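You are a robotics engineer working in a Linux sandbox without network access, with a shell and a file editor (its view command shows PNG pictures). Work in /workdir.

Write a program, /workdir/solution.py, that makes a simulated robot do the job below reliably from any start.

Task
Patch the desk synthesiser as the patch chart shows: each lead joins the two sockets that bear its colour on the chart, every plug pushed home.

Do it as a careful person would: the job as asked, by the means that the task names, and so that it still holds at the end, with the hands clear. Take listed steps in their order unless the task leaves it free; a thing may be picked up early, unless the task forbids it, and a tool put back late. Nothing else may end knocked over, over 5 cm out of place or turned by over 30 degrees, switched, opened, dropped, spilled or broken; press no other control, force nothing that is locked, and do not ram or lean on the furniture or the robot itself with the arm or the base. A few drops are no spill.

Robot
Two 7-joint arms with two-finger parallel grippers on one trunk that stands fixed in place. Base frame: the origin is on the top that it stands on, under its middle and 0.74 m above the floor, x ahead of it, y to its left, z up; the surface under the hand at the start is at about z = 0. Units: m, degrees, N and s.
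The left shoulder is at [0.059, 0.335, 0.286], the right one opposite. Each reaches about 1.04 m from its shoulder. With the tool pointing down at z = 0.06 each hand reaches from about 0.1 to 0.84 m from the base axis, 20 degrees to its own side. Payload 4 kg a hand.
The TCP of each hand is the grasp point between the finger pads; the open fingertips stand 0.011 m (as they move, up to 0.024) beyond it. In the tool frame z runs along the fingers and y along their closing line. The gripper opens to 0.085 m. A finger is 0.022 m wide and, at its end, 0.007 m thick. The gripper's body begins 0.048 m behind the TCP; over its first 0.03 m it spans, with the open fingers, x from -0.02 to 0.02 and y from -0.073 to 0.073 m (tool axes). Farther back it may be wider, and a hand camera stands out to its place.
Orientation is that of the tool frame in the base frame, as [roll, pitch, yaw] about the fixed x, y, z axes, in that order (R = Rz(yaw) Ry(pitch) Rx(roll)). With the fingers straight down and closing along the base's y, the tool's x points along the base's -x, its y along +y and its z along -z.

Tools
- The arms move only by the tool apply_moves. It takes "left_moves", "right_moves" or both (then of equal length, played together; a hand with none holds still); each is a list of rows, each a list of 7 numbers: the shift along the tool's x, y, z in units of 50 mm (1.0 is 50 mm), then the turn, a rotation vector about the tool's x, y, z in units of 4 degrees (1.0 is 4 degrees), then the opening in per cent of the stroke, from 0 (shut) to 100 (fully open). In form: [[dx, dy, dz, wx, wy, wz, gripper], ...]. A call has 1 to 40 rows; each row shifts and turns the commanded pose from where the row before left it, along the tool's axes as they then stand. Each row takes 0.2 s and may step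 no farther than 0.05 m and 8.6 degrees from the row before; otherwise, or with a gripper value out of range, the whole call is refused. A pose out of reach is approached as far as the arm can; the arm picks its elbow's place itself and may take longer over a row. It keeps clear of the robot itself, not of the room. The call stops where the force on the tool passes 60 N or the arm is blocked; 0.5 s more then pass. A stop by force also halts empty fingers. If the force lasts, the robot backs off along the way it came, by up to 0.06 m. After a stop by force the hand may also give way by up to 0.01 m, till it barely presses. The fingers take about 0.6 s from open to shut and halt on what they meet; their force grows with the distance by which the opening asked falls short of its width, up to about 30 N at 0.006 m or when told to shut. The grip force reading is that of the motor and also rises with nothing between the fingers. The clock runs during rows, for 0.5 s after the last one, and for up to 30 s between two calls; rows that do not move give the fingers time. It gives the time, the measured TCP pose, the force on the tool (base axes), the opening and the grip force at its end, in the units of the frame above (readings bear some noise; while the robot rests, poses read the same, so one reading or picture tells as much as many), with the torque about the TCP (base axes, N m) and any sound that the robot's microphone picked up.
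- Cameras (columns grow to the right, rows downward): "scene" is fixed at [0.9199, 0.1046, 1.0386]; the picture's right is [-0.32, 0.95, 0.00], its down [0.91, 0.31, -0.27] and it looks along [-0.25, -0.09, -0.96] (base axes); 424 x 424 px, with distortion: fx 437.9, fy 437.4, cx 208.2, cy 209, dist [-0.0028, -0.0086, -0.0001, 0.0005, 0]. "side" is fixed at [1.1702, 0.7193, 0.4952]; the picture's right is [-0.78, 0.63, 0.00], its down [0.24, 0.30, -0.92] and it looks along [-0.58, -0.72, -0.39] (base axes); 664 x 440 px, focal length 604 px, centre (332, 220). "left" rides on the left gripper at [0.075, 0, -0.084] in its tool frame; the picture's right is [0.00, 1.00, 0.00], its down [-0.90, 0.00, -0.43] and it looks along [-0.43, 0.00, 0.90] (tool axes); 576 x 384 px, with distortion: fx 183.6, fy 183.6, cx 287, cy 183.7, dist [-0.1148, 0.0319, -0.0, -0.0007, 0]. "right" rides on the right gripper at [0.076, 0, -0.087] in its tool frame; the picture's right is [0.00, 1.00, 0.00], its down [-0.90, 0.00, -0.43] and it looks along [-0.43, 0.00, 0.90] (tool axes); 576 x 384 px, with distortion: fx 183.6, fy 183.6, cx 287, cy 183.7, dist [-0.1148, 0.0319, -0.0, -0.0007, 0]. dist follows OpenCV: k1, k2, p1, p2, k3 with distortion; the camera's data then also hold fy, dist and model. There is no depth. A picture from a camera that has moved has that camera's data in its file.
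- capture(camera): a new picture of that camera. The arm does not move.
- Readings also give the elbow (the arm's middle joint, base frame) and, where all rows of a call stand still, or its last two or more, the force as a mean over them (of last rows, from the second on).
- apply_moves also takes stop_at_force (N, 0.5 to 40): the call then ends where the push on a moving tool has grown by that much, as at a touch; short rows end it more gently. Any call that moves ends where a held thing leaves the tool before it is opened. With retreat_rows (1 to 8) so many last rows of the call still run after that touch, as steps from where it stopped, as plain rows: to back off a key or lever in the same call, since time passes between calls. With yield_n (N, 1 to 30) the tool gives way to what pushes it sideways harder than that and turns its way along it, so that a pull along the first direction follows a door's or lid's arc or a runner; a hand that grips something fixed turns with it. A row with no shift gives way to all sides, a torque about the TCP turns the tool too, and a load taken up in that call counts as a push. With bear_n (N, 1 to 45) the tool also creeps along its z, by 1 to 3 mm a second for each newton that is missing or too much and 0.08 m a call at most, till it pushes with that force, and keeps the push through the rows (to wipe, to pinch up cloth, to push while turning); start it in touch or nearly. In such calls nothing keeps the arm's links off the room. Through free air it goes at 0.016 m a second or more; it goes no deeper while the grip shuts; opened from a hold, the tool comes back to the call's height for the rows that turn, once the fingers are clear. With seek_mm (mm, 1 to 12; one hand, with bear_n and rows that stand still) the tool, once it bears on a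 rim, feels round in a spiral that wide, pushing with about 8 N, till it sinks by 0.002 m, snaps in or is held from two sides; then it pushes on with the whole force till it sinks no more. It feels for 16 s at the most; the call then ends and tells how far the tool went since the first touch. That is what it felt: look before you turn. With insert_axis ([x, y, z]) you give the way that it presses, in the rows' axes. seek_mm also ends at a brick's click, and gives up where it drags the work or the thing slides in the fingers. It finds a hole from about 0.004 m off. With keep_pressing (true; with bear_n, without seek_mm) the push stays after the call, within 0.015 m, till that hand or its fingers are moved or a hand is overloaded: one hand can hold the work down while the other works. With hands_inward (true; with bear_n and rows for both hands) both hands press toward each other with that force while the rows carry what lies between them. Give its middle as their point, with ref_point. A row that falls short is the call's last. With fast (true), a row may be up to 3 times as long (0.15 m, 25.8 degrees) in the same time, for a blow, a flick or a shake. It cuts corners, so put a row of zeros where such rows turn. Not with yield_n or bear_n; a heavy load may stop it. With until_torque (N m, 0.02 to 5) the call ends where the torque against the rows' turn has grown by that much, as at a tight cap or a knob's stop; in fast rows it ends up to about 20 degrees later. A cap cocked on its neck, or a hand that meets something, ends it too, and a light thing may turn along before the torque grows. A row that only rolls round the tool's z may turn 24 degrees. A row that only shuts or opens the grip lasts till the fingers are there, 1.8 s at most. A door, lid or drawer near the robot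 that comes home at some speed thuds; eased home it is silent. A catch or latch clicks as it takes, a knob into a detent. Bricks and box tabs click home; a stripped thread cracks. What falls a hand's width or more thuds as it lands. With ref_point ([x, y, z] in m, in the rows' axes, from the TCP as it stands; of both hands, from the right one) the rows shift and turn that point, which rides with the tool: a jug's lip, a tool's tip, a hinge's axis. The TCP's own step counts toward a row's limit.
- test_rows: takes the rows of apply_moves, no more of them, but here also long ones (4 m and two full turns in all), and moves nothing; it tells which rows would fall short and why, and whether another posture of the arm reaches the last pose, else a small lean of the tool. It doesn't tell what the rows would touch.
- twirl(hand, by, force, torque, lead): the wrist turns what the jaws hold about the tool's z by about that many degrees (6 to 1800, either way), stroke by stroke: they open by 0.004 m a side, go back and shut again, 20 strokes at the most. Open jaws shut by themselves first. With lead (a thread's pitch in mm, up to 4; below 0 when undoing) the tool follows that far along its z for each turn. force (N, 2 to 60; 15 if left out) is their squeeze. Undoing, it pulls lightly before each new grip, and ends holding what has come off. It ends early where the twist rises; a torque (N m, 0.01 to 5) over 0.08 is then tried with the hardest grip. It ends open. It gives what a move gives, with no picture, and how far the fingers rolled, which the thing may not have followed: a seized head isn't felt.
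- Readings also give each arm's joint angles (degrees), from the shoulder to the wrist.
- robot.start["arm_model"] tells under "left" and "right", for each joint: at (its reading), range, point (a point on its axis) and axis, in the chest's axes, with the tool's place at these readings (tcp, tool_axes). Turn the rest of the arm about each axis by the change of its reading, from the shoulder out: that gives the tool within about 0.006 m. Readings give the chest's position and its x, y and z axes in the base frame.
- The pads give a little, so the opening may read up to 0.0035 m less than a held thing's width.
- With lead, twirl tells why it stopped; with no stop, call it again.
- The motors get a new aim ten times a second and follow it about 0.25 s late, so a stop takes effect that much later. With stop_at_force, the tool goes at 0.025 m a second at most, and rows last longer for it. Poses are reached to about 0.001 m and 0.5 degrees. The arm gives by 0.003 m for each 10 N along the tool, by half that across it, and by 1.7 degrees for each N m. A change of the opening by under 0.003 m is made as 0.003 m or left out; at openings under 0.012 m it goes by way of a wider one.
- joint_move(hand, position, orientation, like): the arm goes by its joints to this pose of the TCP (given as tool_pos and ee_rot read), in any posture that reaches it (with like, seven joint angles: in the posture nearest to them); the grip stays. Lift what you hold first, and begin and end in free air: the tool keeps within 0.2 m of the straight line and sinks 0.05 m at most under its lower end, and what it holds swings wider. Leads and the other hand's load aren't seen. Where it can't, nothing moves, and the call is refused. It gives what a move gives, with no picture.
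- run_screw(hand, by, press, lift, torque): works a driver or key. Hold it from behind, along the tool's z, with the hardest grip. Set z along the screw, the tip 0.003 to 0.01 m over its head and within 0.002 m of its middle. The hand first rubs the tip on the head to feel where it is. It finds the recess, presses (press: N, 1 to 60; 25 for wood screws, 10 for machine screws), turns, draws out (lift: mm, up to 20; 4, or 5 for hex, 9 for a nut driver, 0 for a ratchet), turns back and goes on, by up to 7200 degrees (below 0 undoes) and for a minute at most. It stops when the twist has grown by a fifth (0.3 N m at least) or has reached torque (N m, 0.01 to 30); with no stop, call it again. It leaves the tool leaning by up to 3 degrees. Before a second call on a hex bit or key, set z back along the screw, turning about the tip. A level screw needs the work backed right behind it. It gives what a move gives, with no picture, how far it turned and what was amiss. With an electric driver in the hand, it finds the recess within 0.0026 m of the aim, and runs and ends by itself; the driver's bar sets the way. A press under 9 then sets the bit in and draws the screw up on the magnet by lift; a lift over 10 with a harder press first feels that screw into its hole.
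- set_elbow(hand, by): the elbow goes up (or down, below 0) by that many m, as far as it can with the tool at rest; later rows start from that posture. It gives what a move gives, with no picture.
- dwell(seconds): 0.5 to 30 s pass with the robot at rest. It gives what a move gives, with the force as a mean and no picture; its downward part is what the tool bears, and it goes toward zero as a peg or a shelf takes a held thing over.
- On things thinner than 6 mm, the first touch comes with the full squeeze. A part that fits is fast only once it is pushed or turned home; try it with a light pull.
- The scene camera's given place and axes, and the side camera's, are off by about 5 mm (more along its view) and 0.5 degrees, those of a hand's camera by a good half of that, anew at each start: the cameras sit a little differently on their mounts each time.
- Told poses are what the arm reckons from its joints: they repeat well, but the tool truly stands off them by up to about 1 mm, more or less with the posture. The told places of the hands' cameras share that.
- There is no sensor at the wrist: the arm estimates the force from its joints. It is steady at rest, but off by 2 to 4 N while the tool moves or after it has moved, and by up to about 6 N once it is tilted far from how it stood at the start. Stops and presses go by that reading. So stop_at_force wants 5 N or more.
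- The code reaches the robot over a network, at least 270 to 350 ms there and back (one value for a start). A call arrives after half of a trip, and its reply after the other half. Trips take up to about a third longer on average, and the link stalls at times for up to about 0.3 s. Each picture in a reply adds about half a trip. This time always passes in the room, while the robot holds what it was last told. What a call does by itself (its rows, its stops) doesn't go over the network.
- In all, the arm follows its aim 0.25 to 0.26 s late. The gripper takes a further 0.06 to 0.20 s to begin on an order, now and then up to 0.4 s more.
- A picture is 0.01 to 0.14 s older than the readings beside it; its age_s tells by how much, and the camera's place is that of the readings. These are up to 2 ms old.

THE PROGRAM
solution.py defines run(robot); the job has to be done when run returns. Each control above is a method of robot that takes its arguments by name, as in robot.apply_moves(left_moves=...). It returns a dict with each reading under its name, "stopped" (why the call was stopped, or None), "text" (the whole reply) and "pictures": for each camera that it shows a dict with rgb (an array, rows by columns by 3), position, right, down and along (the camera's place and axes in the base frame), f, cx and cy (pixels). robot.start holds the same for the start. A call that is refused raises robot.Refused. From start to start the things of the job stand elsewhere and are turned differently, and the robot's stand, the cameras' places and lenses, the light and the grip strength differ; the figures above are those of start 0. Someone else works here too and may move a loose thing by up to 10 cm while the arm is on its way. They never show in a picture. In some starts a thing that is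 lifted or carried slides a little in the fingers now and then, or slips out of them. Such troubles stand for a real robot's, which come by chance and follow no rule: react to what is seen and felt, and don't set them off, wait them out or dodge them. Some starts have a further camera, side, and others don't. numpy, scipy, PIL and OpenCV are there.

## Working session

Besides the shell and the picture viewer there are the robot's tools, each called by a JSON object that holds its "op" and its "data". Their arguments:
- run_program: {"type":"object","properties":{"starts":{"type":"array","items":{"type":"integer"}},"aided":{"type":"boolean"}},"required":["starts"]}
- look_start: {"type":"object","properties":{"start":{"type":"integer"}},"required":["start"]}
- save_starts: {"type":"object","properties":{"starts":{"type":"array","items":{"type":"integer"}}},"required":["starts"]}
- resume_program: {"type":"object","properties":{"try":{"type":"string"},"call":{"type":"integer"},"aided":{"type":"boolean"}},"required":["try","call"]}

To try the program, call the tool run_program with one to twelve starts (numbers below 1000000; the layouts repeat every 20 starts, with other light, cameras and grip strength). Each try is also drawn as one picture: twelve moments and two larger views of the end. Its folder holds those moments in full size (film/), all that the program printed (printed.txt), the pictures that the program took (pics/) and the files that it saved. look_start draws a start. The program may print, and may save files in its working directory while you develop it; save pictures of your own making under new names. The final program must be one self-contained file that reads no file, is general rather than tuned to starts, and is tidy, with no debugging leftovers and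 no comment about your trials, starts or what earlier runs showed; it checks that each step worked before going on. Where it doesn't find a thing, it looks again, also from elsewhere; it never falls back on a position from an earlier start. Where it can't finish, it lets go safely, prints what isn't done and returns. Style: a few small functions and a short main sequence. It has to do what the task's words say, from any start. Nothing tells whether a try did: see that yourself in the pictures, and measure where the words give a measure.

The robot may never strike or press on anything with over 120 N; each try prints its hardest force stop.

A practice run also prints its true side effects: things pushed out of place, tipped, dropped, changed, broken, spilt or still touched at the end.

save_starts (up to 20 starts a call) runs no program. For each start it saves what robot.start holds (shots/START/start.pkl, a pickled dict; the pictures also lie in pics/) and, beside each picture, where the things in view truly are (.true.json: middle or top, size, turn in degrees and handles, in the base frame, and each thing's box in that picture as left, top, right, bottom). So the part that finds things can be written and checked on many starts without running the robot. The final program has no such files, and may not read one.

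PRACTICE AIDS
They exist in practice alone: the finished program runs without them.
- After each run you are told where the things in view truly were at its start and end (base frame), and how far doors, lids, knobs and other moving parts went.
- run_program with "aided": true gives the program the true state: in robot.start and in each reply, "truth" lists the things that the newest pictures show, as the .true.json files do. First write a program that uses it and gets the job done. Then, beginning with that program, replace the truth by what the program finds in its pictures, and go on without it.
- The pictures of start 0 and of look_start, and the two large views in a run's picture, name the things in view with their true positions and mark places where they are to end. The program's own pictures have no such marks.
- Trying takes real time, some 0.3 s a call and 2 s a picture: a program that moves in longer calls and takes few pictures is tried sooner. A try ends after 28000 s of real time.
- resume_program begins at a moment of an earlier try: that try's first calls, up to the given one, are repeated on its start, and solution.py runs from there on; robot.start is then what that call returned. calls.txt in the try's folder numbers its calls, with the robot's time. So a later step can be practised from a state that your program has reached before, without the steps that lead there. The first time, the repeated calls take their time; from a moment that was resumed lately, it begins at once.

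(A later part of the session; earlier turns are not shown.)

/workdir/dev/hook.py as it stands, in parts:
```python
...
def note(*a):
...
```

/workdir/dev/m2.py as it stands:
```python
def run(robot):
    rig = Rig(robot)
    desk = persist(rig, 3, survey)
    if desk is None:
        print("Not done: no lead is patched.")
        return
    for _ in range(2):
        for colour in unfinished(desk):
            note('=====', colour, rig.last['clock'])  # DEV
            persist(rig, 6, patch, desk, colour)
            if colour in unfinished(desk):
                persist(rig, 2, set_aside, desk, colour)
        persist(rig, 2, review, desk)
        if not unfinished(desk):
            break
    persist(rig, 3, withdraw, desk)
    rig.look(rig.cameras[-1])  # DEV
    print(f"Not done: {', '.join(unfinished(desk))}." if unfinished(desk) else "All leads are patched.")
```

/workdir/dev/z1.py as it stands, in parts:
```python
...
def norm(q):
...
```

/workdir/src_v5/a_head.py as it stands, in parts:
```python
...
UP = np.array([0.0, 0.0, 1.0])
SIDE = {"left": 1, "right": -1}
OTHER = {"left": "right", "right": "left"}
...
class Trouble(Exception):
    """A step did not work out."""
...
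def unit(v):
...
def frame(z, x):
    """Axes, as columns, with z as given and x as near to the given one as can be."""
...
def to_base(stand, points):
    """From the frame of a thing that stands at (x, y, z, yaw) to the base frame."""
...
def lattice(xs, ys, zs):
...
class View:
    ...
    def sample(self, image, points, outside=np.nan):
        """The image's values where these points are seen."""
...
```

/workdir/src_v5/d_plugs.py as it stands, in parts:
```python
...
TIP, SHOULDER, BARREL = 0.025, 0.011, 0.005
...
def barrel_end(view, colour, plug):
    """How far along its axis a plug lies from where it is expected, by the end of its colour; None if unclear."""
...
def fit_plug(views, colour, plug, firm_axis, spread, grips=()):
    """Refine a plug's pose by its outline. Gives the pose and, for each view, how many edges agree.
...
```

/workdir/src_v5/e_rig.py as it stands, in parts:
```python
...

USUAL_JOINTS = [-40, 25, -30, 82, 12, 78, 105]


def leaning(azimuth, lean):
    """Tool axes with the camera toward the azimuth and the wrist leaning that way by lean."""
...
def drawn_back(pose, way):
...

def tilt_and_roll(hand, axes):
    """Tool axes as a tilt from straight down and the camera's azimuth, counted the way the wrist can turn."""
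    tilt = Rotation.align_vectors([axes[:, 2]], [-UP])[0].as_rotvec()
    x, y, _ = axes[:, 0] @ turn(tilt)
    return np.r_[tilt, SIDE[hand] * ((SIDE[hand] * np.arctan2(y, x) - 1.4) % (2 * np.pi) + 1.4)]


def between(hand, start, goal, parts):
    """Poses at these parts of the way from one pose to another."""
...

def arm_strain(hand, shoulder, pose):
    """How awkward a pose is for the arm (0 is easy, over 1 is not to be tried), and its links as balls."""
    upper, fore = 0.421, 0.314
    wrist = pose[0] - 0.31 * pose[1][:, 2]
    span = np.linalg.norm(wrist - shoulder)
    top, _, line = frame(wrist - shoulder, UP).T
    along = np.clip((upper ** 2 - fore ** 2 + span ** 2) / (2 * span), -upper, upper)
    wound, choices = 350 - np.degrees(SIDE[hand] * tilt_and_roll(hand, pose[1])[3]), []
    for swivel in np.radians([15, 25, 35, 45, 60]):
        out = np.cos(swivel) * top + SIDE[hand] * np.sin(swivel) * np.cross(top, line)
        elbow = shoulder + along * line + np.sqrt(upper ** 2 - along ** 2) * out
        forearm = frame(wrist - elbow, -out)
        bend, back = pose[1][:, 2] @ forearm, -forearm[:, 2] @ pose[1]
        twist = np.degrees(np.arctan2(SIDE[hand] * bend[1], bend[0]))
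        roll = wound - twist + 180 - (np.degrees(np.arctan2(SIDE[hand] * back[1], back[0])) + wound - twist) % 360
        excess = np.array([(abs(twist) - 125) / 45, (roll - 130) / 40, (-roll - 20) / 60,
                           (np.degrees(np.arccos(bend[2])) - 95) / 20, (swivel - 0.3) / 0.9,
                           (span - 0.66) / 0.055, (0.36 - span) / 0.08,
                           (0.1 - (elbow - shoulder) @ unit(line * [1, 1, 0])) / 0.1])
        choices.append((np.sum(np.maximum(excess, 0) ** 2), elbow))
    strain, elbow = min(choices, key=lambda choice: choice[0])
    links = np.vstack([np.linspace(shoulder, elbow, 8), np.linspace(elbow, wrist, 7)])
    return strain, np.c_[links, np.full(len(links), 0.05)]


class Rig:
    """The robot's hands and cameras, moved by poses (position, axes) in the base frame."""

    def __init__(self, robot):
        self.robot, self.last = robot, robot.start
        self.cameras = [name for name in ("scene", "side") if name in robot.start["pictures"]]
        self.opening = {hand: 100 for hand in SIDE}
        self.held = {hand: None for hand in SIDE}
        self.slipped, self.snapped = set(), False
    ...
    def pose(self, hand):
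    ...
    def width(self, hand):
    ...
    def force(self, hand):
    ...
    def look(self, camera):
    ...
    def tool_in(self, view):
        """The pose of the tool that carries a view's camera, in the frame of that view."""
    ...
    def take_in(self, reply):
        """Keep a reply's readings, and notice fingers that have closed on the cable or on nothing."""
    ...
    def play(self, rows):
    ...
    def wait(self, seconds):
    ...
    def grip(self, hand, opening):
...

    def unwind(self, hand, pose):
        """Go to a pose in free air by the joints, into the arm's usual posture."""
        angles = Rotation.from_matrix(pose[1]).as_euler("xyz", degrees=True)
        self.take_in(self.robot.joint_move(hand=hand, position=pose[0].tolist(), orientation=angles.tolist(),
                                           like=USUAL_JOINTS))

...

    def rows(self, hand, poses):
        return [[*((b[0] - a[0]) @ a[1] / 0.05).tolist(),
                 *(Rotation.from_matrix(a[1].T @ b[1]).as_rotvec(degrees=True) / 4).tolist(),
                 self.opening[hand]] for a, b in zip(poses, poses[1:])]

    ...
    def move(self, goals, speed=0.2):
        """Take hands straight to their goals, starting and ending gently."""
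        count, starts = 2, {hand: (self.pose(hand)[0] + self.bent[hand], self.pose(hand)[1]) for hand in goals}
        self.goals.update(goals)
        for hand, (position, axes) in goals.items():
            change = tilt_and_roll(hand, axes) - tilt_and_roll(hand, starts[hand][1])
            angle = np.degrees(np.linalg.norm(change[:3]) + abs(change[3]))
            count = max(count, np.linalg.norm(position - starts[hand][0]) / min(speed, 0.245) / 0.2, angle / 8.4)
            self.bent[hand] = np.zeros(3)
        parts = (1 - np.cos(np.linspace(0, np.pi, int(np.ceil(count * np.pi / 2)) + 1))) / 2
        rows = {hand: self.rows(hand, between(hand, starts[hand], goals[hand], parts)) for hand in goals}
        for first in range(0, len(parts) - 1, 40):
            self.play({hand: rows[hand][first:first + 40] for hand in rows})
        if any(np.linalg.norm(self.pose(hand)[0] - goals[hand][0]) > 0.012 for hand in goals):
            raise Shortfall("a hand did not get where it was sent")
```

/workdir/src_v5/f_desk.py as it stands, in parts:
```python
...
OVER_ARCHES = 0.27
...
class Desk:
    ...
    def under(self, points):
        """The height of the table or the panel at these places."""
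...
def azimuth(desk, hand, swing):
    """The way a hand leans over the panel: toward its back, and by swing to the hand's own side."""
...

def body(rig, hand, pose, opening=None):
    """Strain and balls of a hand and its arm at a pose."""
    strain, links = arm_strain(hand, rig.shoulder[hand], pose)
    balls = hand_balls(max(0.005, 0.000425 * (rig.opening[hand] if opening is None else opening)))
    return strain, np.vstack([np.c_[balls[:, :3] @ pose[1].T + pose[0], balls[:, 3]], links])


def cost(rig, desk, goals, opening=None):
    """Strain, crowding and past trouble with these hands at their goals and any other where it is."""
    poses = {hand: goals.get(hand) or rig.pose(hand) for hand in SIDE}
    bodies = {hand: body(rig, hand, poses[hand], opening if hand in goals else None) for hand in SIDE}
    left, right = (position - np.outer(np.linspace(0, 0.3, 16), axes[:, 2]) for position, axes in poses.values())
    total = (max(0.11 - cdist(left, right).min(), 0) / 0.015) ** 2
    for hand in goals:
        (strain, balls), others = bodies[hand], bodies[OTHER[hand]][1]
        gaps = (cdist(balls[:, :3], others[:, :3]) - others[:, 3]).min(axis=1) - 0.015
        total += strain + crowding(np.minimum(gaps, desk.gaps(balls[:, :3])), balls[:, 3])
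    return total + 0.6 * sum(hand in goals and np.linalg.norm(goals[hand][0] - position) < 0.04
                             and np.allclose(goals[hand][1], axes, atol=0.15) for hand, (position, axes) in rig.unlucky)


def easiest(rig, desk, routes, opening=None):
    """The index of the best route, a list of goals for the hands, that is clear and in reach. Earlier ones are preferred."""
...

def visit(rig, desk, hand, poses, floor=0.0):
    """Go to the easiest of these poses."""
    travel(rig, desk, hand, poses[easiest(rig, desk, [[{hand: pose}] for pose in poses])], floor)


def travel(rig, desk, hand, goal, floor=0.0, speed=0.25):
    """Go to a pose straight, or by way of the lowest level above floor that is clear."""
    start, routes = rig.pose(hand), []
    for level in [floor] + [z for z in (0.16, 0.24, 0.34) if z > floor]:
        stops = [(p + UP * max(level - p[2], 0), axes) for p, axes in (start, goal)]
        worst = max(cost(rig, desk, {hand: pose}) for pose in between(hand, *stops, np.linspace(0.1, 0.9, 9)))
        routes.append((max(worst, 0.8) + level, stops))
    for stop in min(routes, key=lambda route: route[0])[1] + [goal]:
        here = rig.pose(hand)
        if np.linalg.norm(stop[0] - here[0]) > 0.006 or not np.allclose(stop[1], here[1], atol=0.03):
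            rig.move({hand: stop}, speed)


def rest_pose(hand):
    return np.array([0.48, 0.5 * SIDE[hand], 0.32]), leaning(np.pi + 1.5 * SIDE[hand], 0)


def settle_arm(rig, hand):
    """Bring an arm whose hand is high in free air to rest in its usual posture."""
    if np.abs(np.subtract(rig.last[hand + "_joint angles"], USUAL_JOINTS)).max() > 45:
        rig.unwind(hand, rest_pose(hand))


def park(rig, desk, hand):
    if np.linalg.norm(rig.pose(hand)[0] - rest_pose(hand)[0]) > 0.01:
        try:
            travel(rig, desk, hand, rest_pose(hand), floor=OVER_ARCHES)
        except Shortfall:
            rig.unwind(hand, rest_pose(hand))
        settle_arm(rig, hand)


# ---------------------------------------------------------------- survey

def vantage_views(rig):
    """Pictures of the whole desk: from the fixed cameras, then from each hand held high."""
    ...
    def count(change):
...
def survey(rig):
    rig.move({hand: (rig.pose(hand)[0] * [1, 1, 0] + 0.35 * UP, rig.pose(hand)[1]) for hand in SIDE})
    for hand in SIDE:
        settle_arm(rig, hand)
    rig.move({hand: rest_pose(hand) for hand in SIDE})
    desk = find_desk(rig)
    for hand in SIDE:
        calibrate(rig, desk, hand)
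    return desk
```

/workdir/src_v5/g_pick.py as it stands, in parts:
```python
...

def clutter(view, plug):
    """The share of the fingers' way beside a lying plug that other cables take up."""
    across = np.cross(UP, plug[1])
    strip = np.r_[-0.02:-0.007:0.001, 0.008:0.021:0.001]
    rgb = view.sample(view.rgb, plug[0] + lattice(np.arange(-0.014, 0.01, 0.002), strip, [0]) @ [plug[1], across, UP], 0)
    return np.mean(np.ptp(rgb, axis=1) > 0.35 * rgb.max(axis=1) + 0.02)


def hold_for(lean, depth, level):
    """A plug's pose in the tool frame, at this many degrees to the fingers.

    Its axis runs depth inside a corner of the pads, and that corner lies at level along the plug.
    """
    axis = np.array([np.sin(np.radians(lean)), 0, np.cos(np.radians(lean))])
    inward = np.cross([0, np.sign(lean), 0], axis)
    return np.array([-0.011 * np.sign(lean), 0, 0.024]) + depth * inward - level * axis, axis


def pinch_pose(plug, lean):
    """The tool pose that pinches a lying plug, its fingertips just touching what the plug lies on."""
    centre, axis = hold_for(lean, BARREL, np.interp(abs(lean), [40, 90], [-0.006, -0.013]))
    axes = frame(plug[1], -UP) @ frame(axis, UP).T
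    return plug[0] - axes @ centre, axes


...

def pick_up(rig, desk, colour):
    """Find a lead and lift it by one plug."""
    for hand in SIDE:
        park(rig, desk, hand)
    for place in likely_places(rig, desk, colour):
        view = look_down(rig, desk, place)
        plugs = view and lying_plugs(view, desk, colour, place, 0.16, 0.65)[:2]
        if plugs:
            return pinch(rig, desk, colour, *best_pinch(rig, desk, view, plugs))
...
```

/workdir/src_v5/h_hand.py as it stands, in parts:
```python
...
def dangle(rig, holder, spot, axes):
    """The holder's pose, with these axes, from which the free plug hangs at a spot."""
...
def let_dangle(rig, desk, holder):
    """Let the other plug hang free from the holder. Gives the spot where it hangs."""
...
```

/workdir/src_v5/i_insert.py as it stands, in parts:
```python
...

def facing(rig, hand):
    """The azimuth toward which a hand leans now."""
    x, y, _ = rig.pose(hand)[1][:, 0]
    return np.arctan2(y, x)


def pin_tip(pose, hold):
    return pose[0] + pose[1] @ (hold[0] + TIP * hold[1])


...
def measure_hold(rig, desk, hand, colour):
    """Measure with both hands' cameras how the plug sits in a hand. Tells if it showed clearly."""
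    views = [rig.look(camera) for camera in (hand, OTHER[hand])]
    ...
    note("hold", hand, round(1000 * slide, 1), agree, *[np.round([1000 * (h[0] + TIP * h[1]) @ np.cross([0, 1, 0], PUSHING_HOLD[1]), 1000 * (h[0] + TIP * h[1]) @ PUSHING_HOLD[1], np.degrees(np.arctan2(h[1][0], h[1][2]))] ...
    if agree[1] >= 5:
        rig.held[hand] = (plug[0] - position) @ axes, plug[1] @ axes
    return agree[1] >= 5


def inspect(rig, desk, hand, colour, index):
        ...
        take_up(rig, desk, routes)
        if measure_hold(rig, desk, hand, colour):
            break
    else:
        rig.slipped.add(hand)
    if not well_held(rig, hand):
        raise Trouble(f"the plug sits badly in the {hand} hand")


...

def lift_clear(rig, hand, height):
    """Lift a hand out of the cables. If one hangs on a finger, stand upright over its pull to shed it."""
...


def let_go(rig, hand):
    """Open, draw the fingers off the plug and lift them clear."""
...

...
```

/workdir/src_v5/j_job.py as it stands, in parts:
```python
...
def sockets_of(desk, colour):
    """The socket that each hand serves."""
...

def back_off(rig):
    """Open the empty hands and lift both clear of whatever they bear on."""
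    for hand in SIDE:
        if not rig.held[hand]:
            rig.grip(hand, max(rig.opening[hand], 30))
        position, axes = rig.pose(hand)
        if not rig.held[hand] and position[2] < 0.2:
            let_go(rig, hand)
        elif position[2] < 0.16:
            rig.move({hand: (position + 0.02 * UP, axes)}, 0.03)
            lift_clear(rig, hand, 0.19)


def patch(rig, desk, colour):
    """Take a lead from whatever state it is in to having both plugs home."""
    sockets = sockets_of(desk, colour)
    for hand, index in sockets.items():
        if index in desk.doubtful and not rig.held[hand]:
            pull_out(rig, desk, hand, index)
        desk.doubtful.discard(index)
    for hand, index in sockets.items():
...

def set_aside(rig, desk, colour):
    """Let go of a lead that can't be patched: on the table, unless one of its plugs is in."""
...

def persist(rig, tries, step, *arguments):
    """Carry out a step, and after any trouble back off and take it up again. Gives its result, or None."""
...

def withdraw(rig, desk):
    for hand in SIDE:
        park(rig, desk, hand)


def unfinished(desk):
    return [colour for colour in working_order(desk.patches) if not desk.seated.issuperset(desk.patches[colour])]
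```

View /workdir/view/a.png

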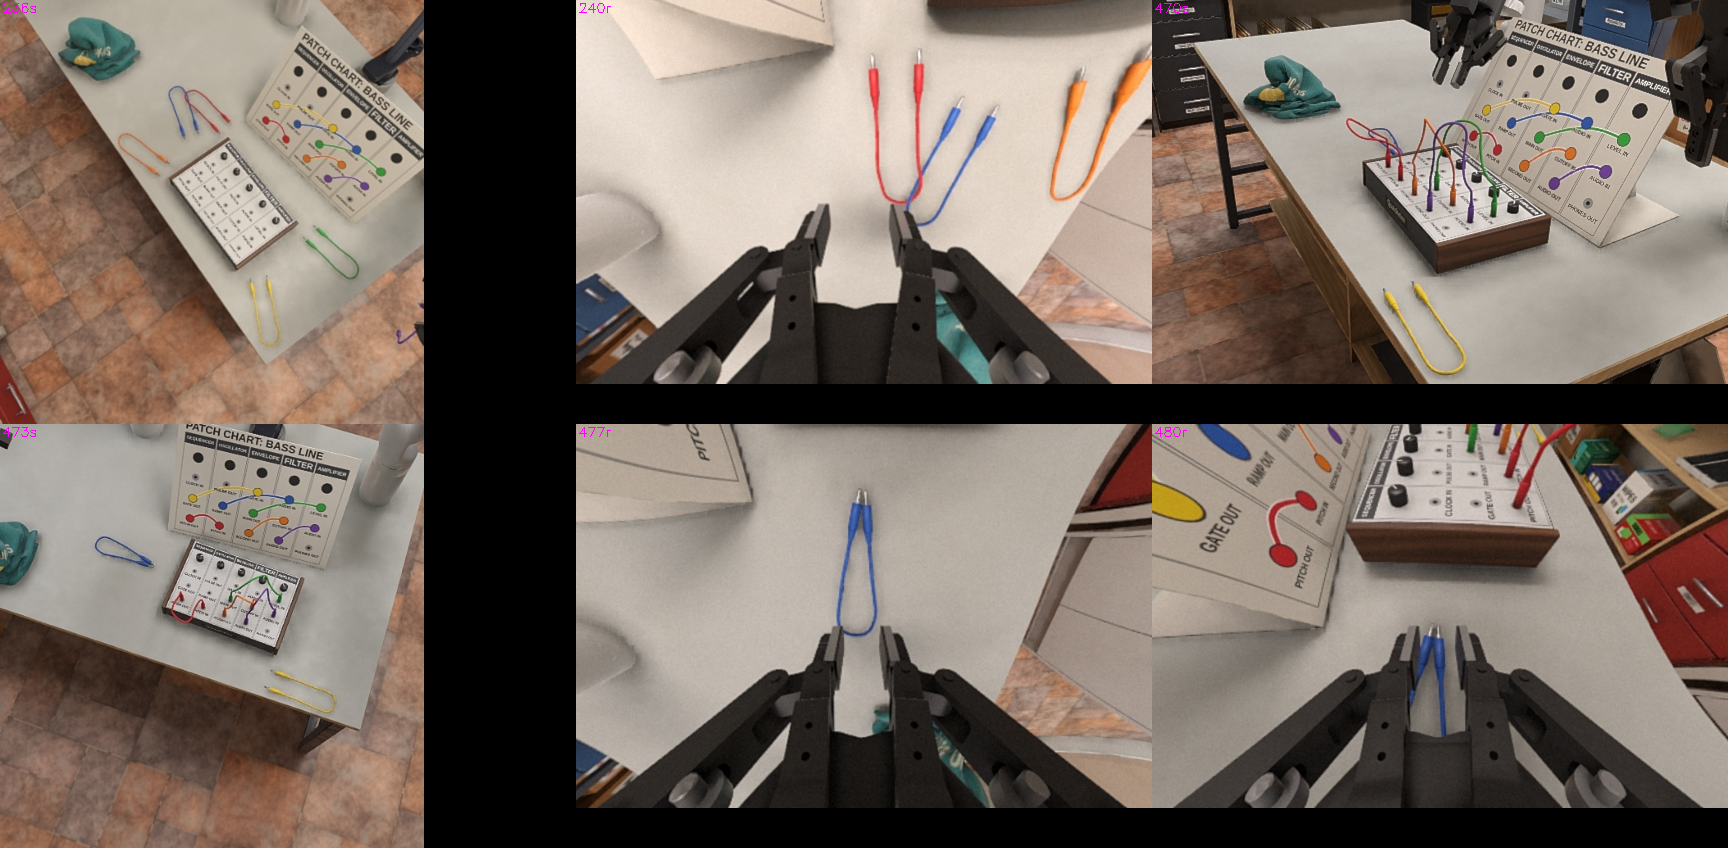

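```bash
cd /workdir; python3 - <<'EOF'
def sub(f,a,b):
    s=open(f).read(); assert s.count(a)==1,(f,a,s.count(a)); open(f,'w').write(s.replace(a,b))
def span(f,a,b,new):
    s=open(f).read(); i=s.index(a); j=s.index(b,i) if b else len(s); open(f,'w').write(s[:i]+new+s[j:])
E='src/e_rig.py'
sub(E,"USUAL_JOINTS = [-40, 25, -30, 82, 12, 78, 105]\n","""# The elbows are kept swung outward from their highest place, away from each other and from the joints' ends.
SWIVEL, USUAL_JOINTS = np.radians(50), [-62, 39, -78, 78, 38, 92, 83]
WRIST, FOREARM, UPPER_ARM = 0.31, 0.314, 0.421
""")
span(E,"def arm_strain","class Rig",'''def elbow_axes(hand, shoulder, pose):
    """Axes of the circle on which the elbow can swing: upward, outward and from the shoulder to the wrist."""
    top, _, line = frame(drawn_back(pose, WRIST)[0] - shoulder, UP).T
    return top, SIDE[hand] * np.cross(top, line), line


def arm_strain(hand, shoulder, pose):
    """How awkward a pose is for the arm (0 is easy, over 1 is not to be tried), and its links as balls."""
    wrist = drawn_back(pose, WRIST)[0]
    span = np.linalg.norm(wrist - shoulder)
    top, outward, line = elbow_axes(hand, shoulder, pose)
    along = np.clip((UPPER_ARM ** 2 - FOREARM ** 2 + span ** 2) / (2 * span), -UPPER_ARM, UPPER_ARM)
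    out = np.cos(SWIVEL) * top + np.sin(SWIVEL) * outward
    elbow = shoulder + along * line + np.sqrt(UPPER_ARM ** 2 - along ** 2) * out
    forearm = frame(wrist - elbow, -out)
    ahead, back = pose[1][:, 2] @ forearm, -forearm[:, 2] @ pose[1]
    twist, bend = np.degrees([np.arctan2(SIDE[hand] * ahead[1], ahead[0]), np.arccos(ahead[2])])
    wound = 350 - np.degrees(SIDE[hand] * tilt_and_roll(hand, pose[1])[3]) - twist
    roll = wound + 180 - (np.degrees(np.arctan2(SIDE[hand] * back[1], back[0])) + wound) % 360
    excess = np.array([(abs(twist) - 125) / 45, (roll - 135) / 35, (-roll - 20) / 60, (bend - 97) / 18,
                       (20 - bend) / 15, (span - 0.66) / 0.055, (0.36 - span) / 0.08])
    links = np.vstack([np.linspace(shoulder, elbow, 8), np.linspace(elbow, wrist, 7)])
    return np.sum(np.maximum(excess, 0) ** 2), np.c_[links, np.full(len(links), 0.05)]


''')
span(E,"    def unwind","    def rows",'''    def elbow(self, hand):
        """The elbow's swivel, and by how much the elbow has to rise to have the usual one."""
        top, outward, _ = elbow_axes(hand, self.shoulder[hand], self.pose(hand))
        high, wide = (self.last[hand + "_elbow"] - self.shoulder[hand]) @ np.transpose([top, outward])
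        return np.arctan2(wide, high), top[2] * (np.hypot(wide, high) * np.cos(SWIVEL) - high)

    def trim(self, hand):
        swivel, rise = self.elbow(hand)
        if swivel > 0.05 and abs(swivel - SWIVEL) > 0.2:
            self.take_in(self.robot.set_elbow(hand=hand, by=float(rise)))

    def at_ease(self, hand):
        """Whether the shoulder, the elbow and the wrist all bend the usual way."""
        joints = self.last[hand + "_joint angles"]
        return min(joints[1], joints[5], self.elbow(hand)[0] - 0.05) > 0

    def unwind(self, hand, pose):
        """Go to a pose in free air by the joints, into the arm's usual posture."""
        angles = Rotation.from_matrix(pose[1]).as_euler("xyz", degrees=True)
        self.take_in(self.robot.joint_move(hand=hand, position=pose[0].tolist(), orientation=angles.tolist(),
                                           like=USUAL_JOINTS))
        self.trim(hand)

    def lift(self, hand, height):
        """Lift a hand slowly to a height, or till something holds it back. Gives the pull on it."""
        (position, axes), before = self.pose(hand), self.force(hand)
        poses = [(np.r_[position[:2], z], axes) for z in np.linspace(position[2], height, 21)]
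        reply = self.robot.apply_moves(**{hand + "_moves": self.rows(hand, poses)}, stop_at_force=6)
        self.take_in({**reply, "stopped": None} if "as much as was asked" in str(reply["stopped"]) else reply)
        pull = self.force(hand) - before
        self.trim(hand)
        return pull

''')
sub(E,'''            self.play({hand: rows[hand][first:first + 40] for hand in rows})
''','''            self.play({hand: rows[hand][first:first + 40] for hand in rows})
        for hand in goals:
            if not close_to(starts[hand], goals[hand], 0.05):
                self.trim(hand)
''')
sub(E,'''def tilt_and_roll''','''def close_to(pose, other, reach):
    """Whether two poses lie within reach of each other and are turned nearly alike."""
    return np.linalg.norm(pose[0] - other[0]) < reach and np.allclose(pose[1], other[1], atol=4 * reach)


def tilt_and_roll''')
sub(E,'''            self.play({hand: rows[hand][first:first + 40] for hand in rows})''','''            self.play({hand: rows[hand][first:first + 40] for hand in rows})''')

F='src/f_desk.py'
sub(F,'''    return total + 0.6 * sum(hand in goals and np.linalg.norm(goals[hand][0] - position) < 0.04
                             and np.allclose(goals[hand][1], axes, atol=0.15) for hand, (position, axes) in rig.unlucky)''',
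'''    return total + 0.6 * sum(hand in goals and close_to(goals[hand], pose, 0.04) for hand, pose in rig.unlucky)''')
span(F,"def visit","# ---------------------------------------------------------------- survey",'''def visit(rig, desk, hand, poses, floor=0.0):
    """Go to the easiest of these poses."""
    travel(rig, desk, hand, poses[easiest(rig, desk, [[{hand: pose}] for pose in poses])], floor)


def lift_clear(rig, hand, height):
    """Lift a hand out of the cables. If one hangs on a finger, stand upright over its pull to shed it."""
    for attempt in range(6):
        pull = rig.lift(hand, height) if rig.pose(hand)[0][2] < height - 0.015 else 0 * UP
        position = rig.pose(hand)[0]
        if position[2] > height - 0.015:
            return
        note("snag", hand, pull, position)  # DEV
        if np.linalg.norm(pull) > 3.5 or attempt % 2:
            shift = 0.05 * pull * [1, 1, 0] / max(np.linalg.norm(pull), 6) - 0.01 * UP
            rig.move({hand: (position + shift, leaning(facing(rig, hand), 0))}, 0.08)
    raise Trouble("a cable holds the hand back")


def travel(rig, desk, hand, goal, floor=0.0, speed=0.25):
    """Go to a pose straight, or by way of the lowest level above floor that is clear."""
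    if desk.seated:
        floor = max(floor, OVER_ARCHES)
        lift_clear(rig, hand, OVER_ARCHES)
    start, routes = rig.pose(hand), []
    for level in [floor] + [z for z in (0.16, 0.24, 0.34) if z > floor]:
        stops = [(p + UP * max(level - p[2], 0), axes) for p, axes in (start, goal)]
        worst = max(cost(rig, desk, {hand: pose}) for pose in between(hand, *stops, np.linspace(0.1, 0.9, 9)))
        routes.append((max(worst, 0.8) + level, stops))
    for stop in min(routes, key=lambda route: route[0])[1] + [goal]:
        if not close_to(stop, rig.pose(hand), 0.007):
            rig.move({hand: stop}, speed)


def rest_pose(hand):
    return np.array([0.48, 0.5 * SIDE[hand], 0.34]), leaning(np.pi + 1.5 * SIDE[hand], 0)


def settle_arm(rig, hand):
    """Bring an arm whose hand is high in free air to rest in its usual posture."""
    try:
        rig.unwind(hand, rest_pose(hand))
    except rig.robot.Refused:
        wrist_straight = rest_pose(hand)[0], leaning(np.pi, 0.8)
        with contextlib.suppress(Shortfall):
            rig.move({hand: wrist_straight})
        rig.unwind(hand, wrist_straight)
        rig.move({hand: rest_pose(hand)})


def park(rig, desk, hand):
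    if not close_to(rig.pose(hand), rest_pose(hand), 0.01):
        with contextlib.suppress(Shortfall):
            travel(rig, desk, hand, rest_pose(hand), floor=OVER_ARCHES)
    if not (rig.at_ease(hand) and close_to(rig.pose(hand), rest_pose(hand), 0.02)):
        note("settle", hand, rig.last[hand + "_joint angles"])  # DEV
        lift_clear(rig, hand, OVER_ARCHES + 0.05)
        settle_arm(rig, hand)


''')
sub(F,'''    for hand in SIDE:
        settle_arm(rig, hand)
    rig.move''','''    for hand in SIDE:
        rig.trim(hand)
        if not rig.at_ease(hand):
            settle_arm(rig, hand)
    rig.move''')
sub(F,'''def body(''','''def facing(rig, hand):
    """The azimuth toward which a hand leans now."""
    x, y, _ = rig.pose(hand)[1][:, 0]
    return np.arctan2(y, x)


def body(''')
I='src/i_insert.py'
span(I,"def facing","def pin_tip","")
span(I,"def lift_clear","def let_go","")
sub(I,'''    """Measure with both hands' cameras how the plug sits in a hand. Tells if it showed clearly."""''','''    """Measure with both hands' cameras how the plug sits in a hand. Gives how many edges each camera saw."""''')
sub(I,'''    if agree[1] >= 5:
        rig.held[hand] = (plug[0] - position) @ axes, plug[1] @ axes
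    return agree[1] >= 5
''','''    rig.held[hand] = (plug[0] - position) @ axes, plug[1] @ axes
    return agree
''')
sub(I,'''        if measure_hold(rig, desk, hand, colour):
            break
    else:
        rig.slipped.add(hand)
''','''        edges = measure_hold(rig, desk, hand, colour)
        if edges[1] >= 5:
            break
    if sum(edges) < 10:
        rig.slipped.add(hand)
''')

G='src/g_pick.py'
span(G,"def clutter","def hold_for",'''def clutter(view, plug, back):
    """The share of the fingers' way, at so far back from a lying plug's centre, that other cables take up."""
    across = np.cross(UP, plug[1])
    strip = np.arange(0.008, 0.021, 0.001) - 0.003 * bool(back)
    way = lattice(np.arange(-0.014, 0.01, 0.002) - back, np.r_[-strip, strip], [0])
    rgb = view.sample(view.rgb, plug[0] + way @ [plug[1], across, UP], 0)
    return np.mean(np.ptp(rgb, axis=1) > 0.35 * rgb.max(axis=1) + 0.02)


''')
span(G,"def pinch_pose","def pick_up",'''def pinch_pose(plug, lean, back):
    """The tool pose that pinches a lying plug or its cable, the fingertips just touching what it lies on."""
    centre, axis = hold_for(lean, BARREL, np.interp(abs(lean), [40, 90], [-0.006, -0.013]) - back)
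    axes = frame(plug[1], -UP) @ frame(axis, UP).T
    return plug[0] - axes @ centre, axes


def best_pinch(rig, desk, view, plugs):
    """The easiest way to pinch one of the plugs: (hand, plug, lean, back).

    Held at 40 degrees a plug can go straight in. Its cable is taken only where the plug is hemmed in.
    """
    options, leans = [], ((40, 0), (65, 1), (90, 1), (-90, 1.2), (-65, 1.4))
    ways = [(lean, 0, dislike) for lean, dislike in leans]
    ways += [(lean, back, 2.5 + 10 * back) for lean in (90, -90) for back in (0.04, 0.055)]
    for hand, plug, (lean, back, dislike) in itertools.product(SIDE, plugs, ways):
        effort = cost(rig, desk, {hand: pinch_pose(plug, lean, back), OTHER[hand]: rest_pose(OTHER[hand])}, 30)
        effort += dislike + 20 * clutter(view, plug, back) + 1.2 * (hand != view.camera)
        options.append((effort, hand, plug, lean, back))
    note("best", min(o[0] for o in options), len(plugs))  # DEV
    return min(options, key=lambda option: option[0])[1:]


def close_on_plug(rig, hand, hold, thinnest=0.008):
    """Shut the fingers. Tells if they got a plug's barrel, or something down to thinnest; if not, they open again."""
    opening = rig.opening[hand]
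    rig.grip(hand, 0)
    if not thinnest < rig.width(hand) < 0.0115:
        rig.grip(hand, opening)
        return False
    rig.held[hand] = hold
    if rig.width(hand) < 0.008:
        rig.slipped.add(hand)
    return True


def pinch(rig, desk, colour, hand, plug, lean, back):
    """Close in on a lying plug, check that it is still there, grip it and lift it."""
    position, axes = pinch_pose(plug, lean, back)
    rig.opening[hand] = 22 if back else 30
    park(rig, desk, OTHER[hand])
    travel(rig, desk, hand, (position + 0.035 * UP, axes), floor=0.1)
    view = rig.look(hand)
    plug, agree = fit_plug([view], colour, plug, UP, [0.003, 0.0002, 0.003, 0.15, 0.01],
                           [(rig.tool_in(view), rig.width(hand))])
    note("pinch", colour, hand, plug[0], plug[1], agree, lean, back, barrel_end(view, colour, plug))  # DEV
    if min(agree) < 8:
        raise Trouble("the plug is no longer where it lay")
    position, axes = pinch_pose(plug, lean, back)
    rig.move({hand: (position + 0.008 * UP, axes)})
    rig.move({hand: (position, axes)}, 0.02)
    rig.wait(0.5)
    position, axes = rig.pose(hand)
    hold = (plug[0] - position) @ axes * [1, 0, 1], unit(plug[1] @ axes * [1, 0, 1])
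    if not close_on_plug(rig, hand, hold, 0.0015 if back else 0.008):
        raise Trouble("the plug was not gripped")
    rig.move({hand: (position + 0.02 * UP, axes)}, 0.05)
    lift_clear(rig, hand, 0.3)


def carry(rig, desk, hand, goal):
    """Carry a dangling lead, high enough to clear the synthesiser if that is on the way."""
    crossing = desk.under(np.linspace(rig.pose(hand)[0], goal[0], 20)).any()
    travel(rig, desk, hand, goal, floor=0.41 if crossing else 0.3, speed=0.15)


''')

J='src/j_job.py'
span(J,"def back_off","def patch",'''def back_off(rig, desk):
    """Open the empty hands, lift both clear of whatever they bear on, and unwind an arm that is wound up."""
    for hand in SIDE:
        position, axes = rig.pose(hand)
        if not rig.held[hand] and position[2] < 0.2:
            let_go(rig, hand)
        elif position[2] < 0.16:
            rig.move({hand: (position + 0.02 * UP, axes)}, 0.03)
            lift_clear(rig, hand, 0.19)
    for hand in SIDE:
        if desk and not rig.at_ease(hand) and not (rig.held[hand] and not rig.held[OTHER[hand]]):
            let_go(rig, hand)
            park(rig, desk, hand)


''')
EOF
grep -n "back_off\|let_go" src/*.py
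```

```text
src/i_insert.py:168:def let_go(rig, hand):
src/i_insert.py:186:    let_go(rig, hand)
src/i_insert.py:198:        let_go(rig, hand)
src/i_insert.py:219:        let_go(rig, hand)
src/j_job.py:17:def back_off(rig, desk):
src/j_job.py:22:            let_go(rig, hand)
src/j_job.py:28:            let_go(rig, hand)
src/j_job.py:55:    back_off(rig)
src/j_job.py:62:            let_go(rig, hand)
src/j_job.py:71:                back_off(rig)
```

```bash
cd /workdir; cat > dev/ed.py <<'EOF'
def sub(f,a,b):
    s=open(f).read(); assert s.count(a)==1,(f,a,s.count(a)); open(f,'w').write(s.replace(a,b))
def span(f,a,b,new):
    s=open(f).read(); i=s.index(a); j=s.index(b,i) if b else len(s); open(f,'w').write(s[:i]+new+s[j:])
A,B,C,D,E,F,G,H,I,J=[f'/workdir/src/{n}.py' for n in 'a_head b_survey c_sockets d_plugs e_rig f_desk g_pick h_hand i_insert j_job'.split()]
M='/workdir/dev/m2.py'
EOF
python3 - <<'EOF'
import sys;sys.path.insert(0,'dev')
from ed import *
span(J,"def back_off","def patch",'''def back_off(rig):
    """Open the empty hands and lift both clear of whatever they bear on."""
    for hand in SIDE:
        position, axes = rig.pose(hand)
        if not rig.held[hand] and (position[2] < 0.2 or not rig.opening[hand]):
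            let_go(rig, hand)
        elif position[2] < 0.16:
            rig.move({hand: (position + 0.02 * UP, axes)}, 0.03)
            lift_clear(rig, hand, 0.19)


def ease_arms(rig, desk):
    """Unwind an arm that has got into an odd posture, unless it alone holds the lead."""
    for hand in SIDE:
        if not rig.at_ease(hand) and (rig.held[OTHER[hand]] or not rig.held[hand]):
            let_go(rig, hand)
            park(rig, desk, hand)


''')
sub(J,'''    sockets = sockets_of(desk, colour)
    for hand, index in sockets.items():
        if index in desk.doubtful''','''    sockets = sockets_of(desk, colour)
    ease_arms(rig, desk)
    for hand, index in sockets.items():
        if index in desk.doubtful''')
span(J,"def set_aside","def persist",'''def lay_down(rig, desk, hand):
    """Lay a dangling lead on the table beside the synthesiser, drawing it out so that it misses the hand."""
    routes = []
    for y, x, swing in itertools.product((-0.28, 0.25), (0, 0.04), (0, 30, -30, 60, -60)):
        spot = to_base(desk.synth, [x, y, 0.04])
        position, axes = dangle(rig, hand, spot, leaning(azimuth(desk, hand, swing), 0))
        routes.append([{hand: (position, axes)}, {hand: (np.r_[2 * position[:2] - spot[:2], 0.055], axes)}])
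    high, low = routes[easiest(rig, desk, routes)]
    carry(rig, desk, hand, high[hand])
    rig.move(low, 0.1)
    let_go(rig, hand)


def set_aside(rig, desk, colour):
    """Put away a lead that can't be patched, unless one of its plugs is in."""
    back_off(rig)
    ease_arms(rig, desk)
    for hand in sorted(SIDE, key=SIDE.get):
        if rig.held[hand] and not desk.seated.intersection(desk.patches[colour]):
            if rig.held[OTHER[hand]]:
                let_dangle(rig, desk, hand)
            park(rig, desk, OTHER[hand])
            lay_down(rig, desk, hand)


''')
span(J,"def withdraw","def unfinished",'''def withdraw(rig, desk):
    for hand in SIDE:
        if rig.held[hand]:
            let_go(rig, hand)
    for hand in SIDE:
        park(rig, desk, hand)


''')
sub(M,'''            persist(rig, 6, patch, desk, colour)
            if colour in unfinished(desk):
                persist(rig, 2, set_aside, desk, colour)
''','''            persist(rig, 8, patch, desk, colour)
            if colour in unfinished(desk):
                persist(rig, 3, set_aside, desk, colour)
                persist(rig, 3, withdraw, desk)
''')
EOF
cat dev/y4.py dev/w8.py
```

```text
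from lg import *
import time,json
st=pickle.load(open('dev/stands.pkl','rb'))
class R: pass
P={'purple':[9,13],'red':[10,11],'orange':[8,12],'green':[4,7],'blue':[3,6],'yellow':[2,5]}
class Fake(Rig):
    def pose(s,h): return s.P[h] if hasattr(s,'P') else Rig.pose(s,h)
    def move(s,g,speed=0): s.P.update(g)
    def look(s,c): return None
    def reaches(s,r): return True
G=inspect.__globals__
G['measure_hold']=lambda *a: True; G['follow_synth']=lambda *a: None; G['settle_arm']=lambda *a: None
def sw(rig,desk,h): return round(SIDE[h]*np.degrees((desk.synth[3]-facing(rig,h))%(2*np.pi)-np.pi))
for s in eval(sys.argv[1]):
    r=R();r.start=pickle.load(open(f'shots/{s}/start.pkl','rb'));rig=Fake(r);rig.P={h:rest_pose(h) for h in SIDE};desk=Desk(*st[s]);desk.patches=P;desk.stands={h:desk.synth for h in SIDE};out=[]
    G['note']=lambda *a: out.append(f"{a[1]:.1f}")
    t=time.time()
    for col in working_order(P):
        so=sockets_of(desk,col);rig.held={h:TAKING_HOLD for h in SIDE};rig.opening={h:0 for h in SIDE};out.append('|'+col[0])
        try:
            side_by_side(rig, desk, to_base(desk.synth, np.mean(SOCKETS[desk.patches[col]], axis=0) - [0.02, 0, 0]))
            for h in so: inspect(rig,desk,h,col,so[h]);out[-1]+=f"/{sw(rig,desk,h)}"
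            for h in list(so)[::-1]:
                come_over(rig,desk,h,so[h],rig.held[h],0.015);out[-1]+=f"/{sw(rig,desk,h)}";rig.held[h]=None;rig.P[h]=(rig.P[h][0]+0.1*UP,rig.P[h][1]);desk.seated.add(so[h])
        except Trouble: out.append('FAIL')
    print(s,' '.join(out),round(time.time()-t))
from lg import *
st=pickle.load(open('dev/stands.pkl','rb'))
class R: pass
import lg
for s in range(20):
    r=R();r.start=pickle.load(open(f'shots/{s}/start.pkl','rb'));rig=Rig(r);desk=Desk(*st[s]);out=[]
    lg.note=lambda *a: out.append(a[1:])
    for h in SIDE:
        rig.held[h]=hold_for(40,0.005,-0.006);sp=plan_hand_over(rig,desk,h)[0];out.append(sp.round(2).tolist())
    print(s,st[s][0].round(2),[o if isinstance(o,list) else (round(float(o[1]),2),o[2]) for o in out])
```

```bash
cd /workdir; sed -i "s/G\['measure_hold'\]=lambda \*a: True/G['measure_hold']=lambda *a: [9,9]; G['lift_clear']=lambda *a: None/; s/    def reaches(s,r): return True/    def reaches(s,r): return True\n    def at_ease(s,h): return True/" dev/y4.py; sed -i 's/^    lg.note=.*/    plan_hand_over.__globals__["note"]=lambda *a: out.append(a[1:])/' dev/w8.py; export OMP_NUM_THREADS=1; (python3 dev/y4.py "[0,1,6,7,9,14]" > /tmp/a.txt &  python3 dev/y4.py "[15,18,19,2,12]" > /tmp/b.txt; wait); cat /tmp/a.txt /tmp/b.txt; python3 dev/w8.py
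```

```text
0 |p 0.2 0.2/30 0.2/30 0.3/40 0.2/30 |r 0.2 0.2/30 0.2/30 0.2/30 0.2/30 |o 0.2 0.2/30 0.2/30 0.3/10 0.2/20 |g 0.2 0.2/30 0.3/-15 0.4/-15 0.2/30 |b 0.2 0.2/30 0.2/50 0.4/-15 0.2/30 |y 0.2 0.2/30 0.2/20 0.3/10 0.2/30 8
1 |p 0.2 0.2/30 0.2/30 0.3/40 0.2/30 |r 0.2 0.2/30 0.2/30 0.2/30 0.2/30 |o 0.2 0.2/30 0.2/30 0.3/10 0.2/20 |g 0.2 0.2/30 0.3/-15 0.4/-15 0.2/30 |b 0.2 0.2/30 0.2/50 0.4/0 0.2/30 |y 0.2 0.2/30 0.2/20 0.3/10 0.2/30 8
6 |p 0.2 0.2/30 0.3/-30 0.5/-30 0.2/30 |r 0.2 0.2/30 0.2/30 0.2/20 0.3/10 |o 0.2 0.2/30 0.3/-15 0.4/-15 0.2/20 |g 0.2 0.2/30 0.3/-30 0.5/-30 0.2/30 |b 0.2 0.2/30 0.3/-15 0.4/-15 0.2/20 |y 0.2 0.2/10 0.3/-15 0.4/-15 0.4/10 8
7 |p 0.2 0.2/30 0.3/-15 0.4/-15 0.2/30 |r 0.2 0.2/40 0.2/30 0.2/30 0.4/50 |o 0.2 0.2/30 0.2/10 0.3/0 0.2/20 |g 0.2 0.2/30 0.3/-15 0.4/-15 0.2/20 |b 0.2 0.2/10 0.2/0 0.4/0 0.4/0 |y 0.2 0.3/0 0.2/10 0.3/10 0.4/-15 8
9 |p 0.2 0.2/30 0.3/-15 0.4/-15 0.2/30 |r 0.2 0.2/10 0.2/30 0.2/30 0.4/0 |o 0.2 0.2/30 0.2/0 0.4/-15 0.2/20 |g 0.2 0.2/30 0.3/-15 0.5/-30 0.2/20 |b 0.2 0.2/10 0.3/-15 0.4/-15 0.3/10 |y 0.2 0.3/0 0.2/0 0.4/-15 0.4/-15 8
14 |p 0.2 0.2/30 0.3/-15 0.4/-15 0.2/30 |r 0.2 0.2/40 0.2/30 0.2/30 0.4/50 |o 0.2 0.2/30 0.2/10 0.3/0 0.2/20 |g 0.2 0.2/30 0.3/-15 0.4/-15 0.2/20 |b 0.2 0.2/10 0.2/0 0.4/-15 0.3/10 |y 0.2 0.2/50 0.2/10 0.3/10 0.4/-15 8
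15 |p 0.2 0.3/40 0.2/10 0.3/10 0.2/30 |r 0.3 0.2/10 0.2/20 0.2/30 0.4/10 |o 0.2 0.2/30 0.2/20 0.2/20 0.2/20 |g 0.2 0.2/30 0.2/10 0.3/10 0.2/30 |b 0.2 0.2/30 0.2/20 0.2/20 0.2/20 |y 0.3 0.2/20 0.2/20 0.4/30 0.3/10 8
18 |p 0.2 0.2/30 0.3/-15 0.4/-15 0.2/30 |r 0.2 0.2/10 0.2/30 0.2/30 0.4/50 |o 0.2 0.2/30 0.2/0 0.4/-15 0.2/20 |g 0.2 0.2/30 0.3/-15 0.5/-15 0.2/20 |b 0.2 0.2/10 0.3/-15 0.4/-15 0.3/10 |y 0.2 0.2/0 0.2/10 0.3/0 0.4/-15 8
19 |p 0.2 0.2/30 0.3/-15 0.4/-15 0.2/30 |r 0.2 0.3/0 0.2/30 0.2/30 0.4/-15 |o 0.2 0.2/30 0.2/0 0.4/-15 0.2/20 |g 0.2 0.2/20 0.3/-15 0.7/-30 0.3/10 |b 0.2 0.2/0 0.3/-15 1.3/-30 0.4/0 |y 0.2 0.3/-15 0.2/10 2.0/-30 0.4/-15 8
2 |p 0.2 0.2/30 0.3/-15 0.4/-15 0.2/30 |r 0.2 0.2/30 0.2/30 0.2/30 0.2/30 |o 0.2 0.2/30 0.2/50 0.4/-15 0.2/20 |g 0.2 0.2/30 0.3/-15 0.5/-30 0.2/30 |b 0.2 0.2/30 0.3/-15 0.4/-15 0.2/30 |y 0.2 0.2/30 0.3/0 0.3/0 0.2/30 8
12 |p 0.2 0.2/30 0.3/0 0.4/50 0.2/30 |r 0.2 0.2/30 0.2/30 0.2/30 0.3/40 |o 0.2 0.2/30 0.2/40 0.3/0 0.2/20 |g 0.2 0.2/30 0.3/-15 0.4/-15 0.2/30 |b 0.2 0.2/30 0.2/0 0.3/0 0.3/10 |y 0.2 0.2/10 0.2/20 0.3/10 0.4/0 8
0 [ 0.58  0.05  0.   -0.03] [(0.6, (9, 0)), [0.51, 0.27, 0.16], (0.4, (0, 0)), [0.53, -0.21, 0.16]]
1 [0.59 0.07 0.   0.03] [(0.7, (9, 0)), [0.51, 0.28, 0.16], (0.4, (8, 0)), [0.52, -0.2, 0.16]]
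2 [0.56 0.08 0.   0.04] [(0.68, (9, 1)), [0.47, 0.3, 0.16], (0.4, (0, 0)), [0.53, -0.18, 0.16]]
3 [0.62 0.02 0.   0.01] [(0.66, (9, 0)), [0.54, 0.24, 0.16], (0.43, (8, 0)), [0.54, -0.24, 0.16]]
4 [0.57 0.02 0.   0.05] [(0.4, (8, 0)), [0.48, 0.28, 0.16], (0.4, (8, 0)), [0.5, -0.24, 0.16]]
5 [0.58 0.1  0.   0.06] [(0.86, (9, 1)), [0.49, 0.31, 0.16], (0.4, (8, 0)), [0.51, -0.16, 0.16]]
6 [ 0.51  0.07  0.   -0.05] [(0.6, (1, 0)), [0.48, 0.29, 0.16], (0.4, (0, 0)), [0.46, -0.19, 0.16]]
7 [0.51 0.01 0.   0.  ] [(0.4, (0, 0)), [0.47, 0.27, 0.16], (0.4, (0, 0)), [0.47, -0.25, 0.16]]
8 [0.57 0.07 0.   0.  ] [(0.64, (9, 0)), [0.49, 0.29, 0.16], (0.4, (0, 0)), [0.53, -0.19, 0.16]]
9 [ 0.5   0.01  0.   -0.06] [(0.4, (0, 0)), [0.48, 0.28, 0.16], (0.4, (0, 0)), [0.45, -0.24, 0.16]]
10 [0.56 0.06 0.   0.08] [(0.54, (8, 1)), [0.46, 0.31, 0.16], (0.4, (0, 0)), [0.54, -0.2, 0.16]]
11 [0.54 0.01 0.   0.02] [(0.4, (0, 0)), [0.49, 0.27, 0.16], (0.4, (0, 0)), [0.5, -0.25, 0.16]]
12 [ 0.55  0.02  0.   -0.01] [(0.4, (8, 0)), [0.47, 0.28, 0.16], (0.4, (0, 0)), [0.5, -0.24, 0.16]]
13 [0.59 0.06 0.   0.06] [(0.6, (9, 0)), [0.5, 0.27, 0.16], (0.4, (8, 0)), [0.52, -0.21, 0.16]]
14 [0.52 0.01 0.   0.  ] [(0.4, (0, 0)), [0.48, 0.27, 0.16], (0.4, (0, 0)), [0.48, -0.25, 0.16]]
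15 [ 0.45 -0.09  0.   -0.83] [(0.79, (9, 0)), [0.56, 0.11, 0.16], (0.4, (0, 1)), [0.23, -0.24, 0.16]]
16 [ 0.55  0.11  0.   -0.08] [(0.95, (8, 3)), [0.49, 0.37, 0.16], (0.4, (0, 0)), [0.49, -0.15, 0.16]]
17 [ 0.56  0.06  0.   -0.09] [(0.66, (9, 0)), [0.5, 0.29, 0.16], (0.4, (0, 0)), [0.49, -0.2, 0.16]]
18 [ 0.5   0.02  0.   -0.  ] [(0.4, (0, 0)), [0.46, 0.28, 0.16], (0.4, (0, 0)), [0.46, -0.24, 0.16]]
19 [ 0.48  0.01  0.   -0.02] [(0.4, (0, 0)), [0.44, 0.27, 0.16], (0.4, (0, 0)), [0.43, -0.25, 0.16]]
```

```bash
cd /workdir; export OMP_NUM_THREADS=1; sed -i 's/np.radians(50), \[-62/np.radians(60), [-62/' src/e_rig.py; (python3 dev/y4.py "[0,6,7]" > /tmp/a.txt &  python3 dev/y4.py "[15,19,2]" > /tmp/b.txt; wait); cat /tmp/a.txt /tmp/b.txt; python3 dev/w8.py | sed -n '1p;6,8p;16,17p;20p'
```

```text
0 |p 0.2 0.2/30 0.2/30 0.3/40 0.2/30 |r 0.2 0.2/30 0.2/30 0.2/30 0.2/30 |o 0.2 0.2/30 0.2/30 0.3/10 0.2/20 |g 0.2 0.2/30 0.3/-15 0.4/-15 0.2/30 |b 0.2 0.2/30 0.2/50 0.4/-15 0.2/30 |y 0.2 0.2/30 0.2/20 0.3/10 0.2/30 8
6 |p 0.2 0.2/30 0.3/-15 0.5/-30 0.2/30 |r 0.2 0.2/30 0.2/30 0.2/20 0.3/10 |o 0.2 0.2/30 0.3/-15 0.4/-15 0.2/20 |g 0.2 0.2/30 0.6/-15 0.6/-30 0.2/30 |b 0.2 0.2/30 0.3/-15 0.5/-15 0.2/20 |y 0.2 0.2/10 0.3/0 0.4/-15 0.4/10 8
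7 |p 0.2 0.2/30 0.3/-15 0.4/-15 0.2/30 |r 0.2 0.2/40 0.2/30 0.2/30 0.4/50 |o 0.2 0.2/30 0.2/10 0.3/0 0.2/20 |g 0.2 0.2/30 0.3/-15 0.4/-15 0.2/20 |b 0.2 0.2/10 0.2/0 0.4/-15 0.4/0 |y 0.2 0.2/0 0.2/10 0.3/10 0.4/-15 8
15 |p 0.2 0.2/40 0.2/10 0.3/10 0.2/30 |r 0.3 0.8/10 0.4/20 0.2/30 0.6/10 |o 0.2 0.3/30 0.2/20 0.2/20 0.4/20 |g 0.2 0.3/40 0.2/10 0.3/20 0.3/30 |b 0.2 0.6/30 0.2/20 0.2/20 0.5/20 |y 0.3 0.8/20 0.4/20 0.4/30 0.6/10 9
19 |p 0.2 0.2/30 0.3/-15 0.4/-15 0.2/30 |r 0.2 0.2/0 0.2/30 0.2/30 0.4/-15 |o 0.2 0.2/30 0.2/0 0.4/-15 0.2/20 |g 0.2 0.2/20 0.4/-15 1.2/-30 0.3/10 |b 0.2 0.2/0 0.3/0 1.8/-30 0.4/0 |y 0.2 0.3/-15 0.2/10 2.6/-30 0.4/-15 8
2 |p 0.2 0.2/30 0.3/-15 0.4/-15 0.2/30 |r 0.2 0.2/30 0.2/30 0.2/30 0.2/30 |o 0.2 0.2/30 0.2/50 0.4/-15 0.2/20 |g 0.2 0.2/30 0.3/-15 0.5/-30 0.2/30 |b 0.2 0.2/30 0.3/-15 0.4/-15 0.2/30 |y 0.2 0.2/30 0.3/0 0.3/0 0.2/30 9
0 [ 0.58  0.05  0.   -0.03] [(0.4, (8, 0)), [0.51, 0.31, 0.16], (0.4, (0, 0)), [0.53, -0.21, 0.16]]
5 [0.58 0.1  0.   0.06] [(0.6, (9, 0)), [0.49, 0.31, 0.16], (0.4, (0, 0)), [0.55, -0.16, 0.16]]
6 [ 0.51  0.07  0.   -0.05] [(0.4, (8, 1)), [0.44, 0.33, 0.16], (0.4, (0, 0)), [0.46, -0.19, 0.16]]
7 [0.51 0.01 0.   0.  ] [(0.4, (0, 0)), [0.47, 0.27, 0.16], (0.4, (0, 0)), [0.47, -0.25, 0.16]]
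15 [ 0.45 -0.09  0.   -0.83] [(0.55, (8, 0)), [0.59, 0.14, 0.16], (0.4, (0, 1)), [0.23, -0.24, 0.16]]
16 [ 0.55  0.11  0.   -0.08] [(0.67, (9, 1)), [0.49, 0.33, 0.16], (0.4, (0, 0)), [0.49, -0.15, 0.16]]
19 [ 0.48  0.01  0.   -0.02] [(0.4, (0, 0)), [0.44, 0.27, 0.16], (0.4, (0, 0)), [0.43, -0.25, 0.16]]
```

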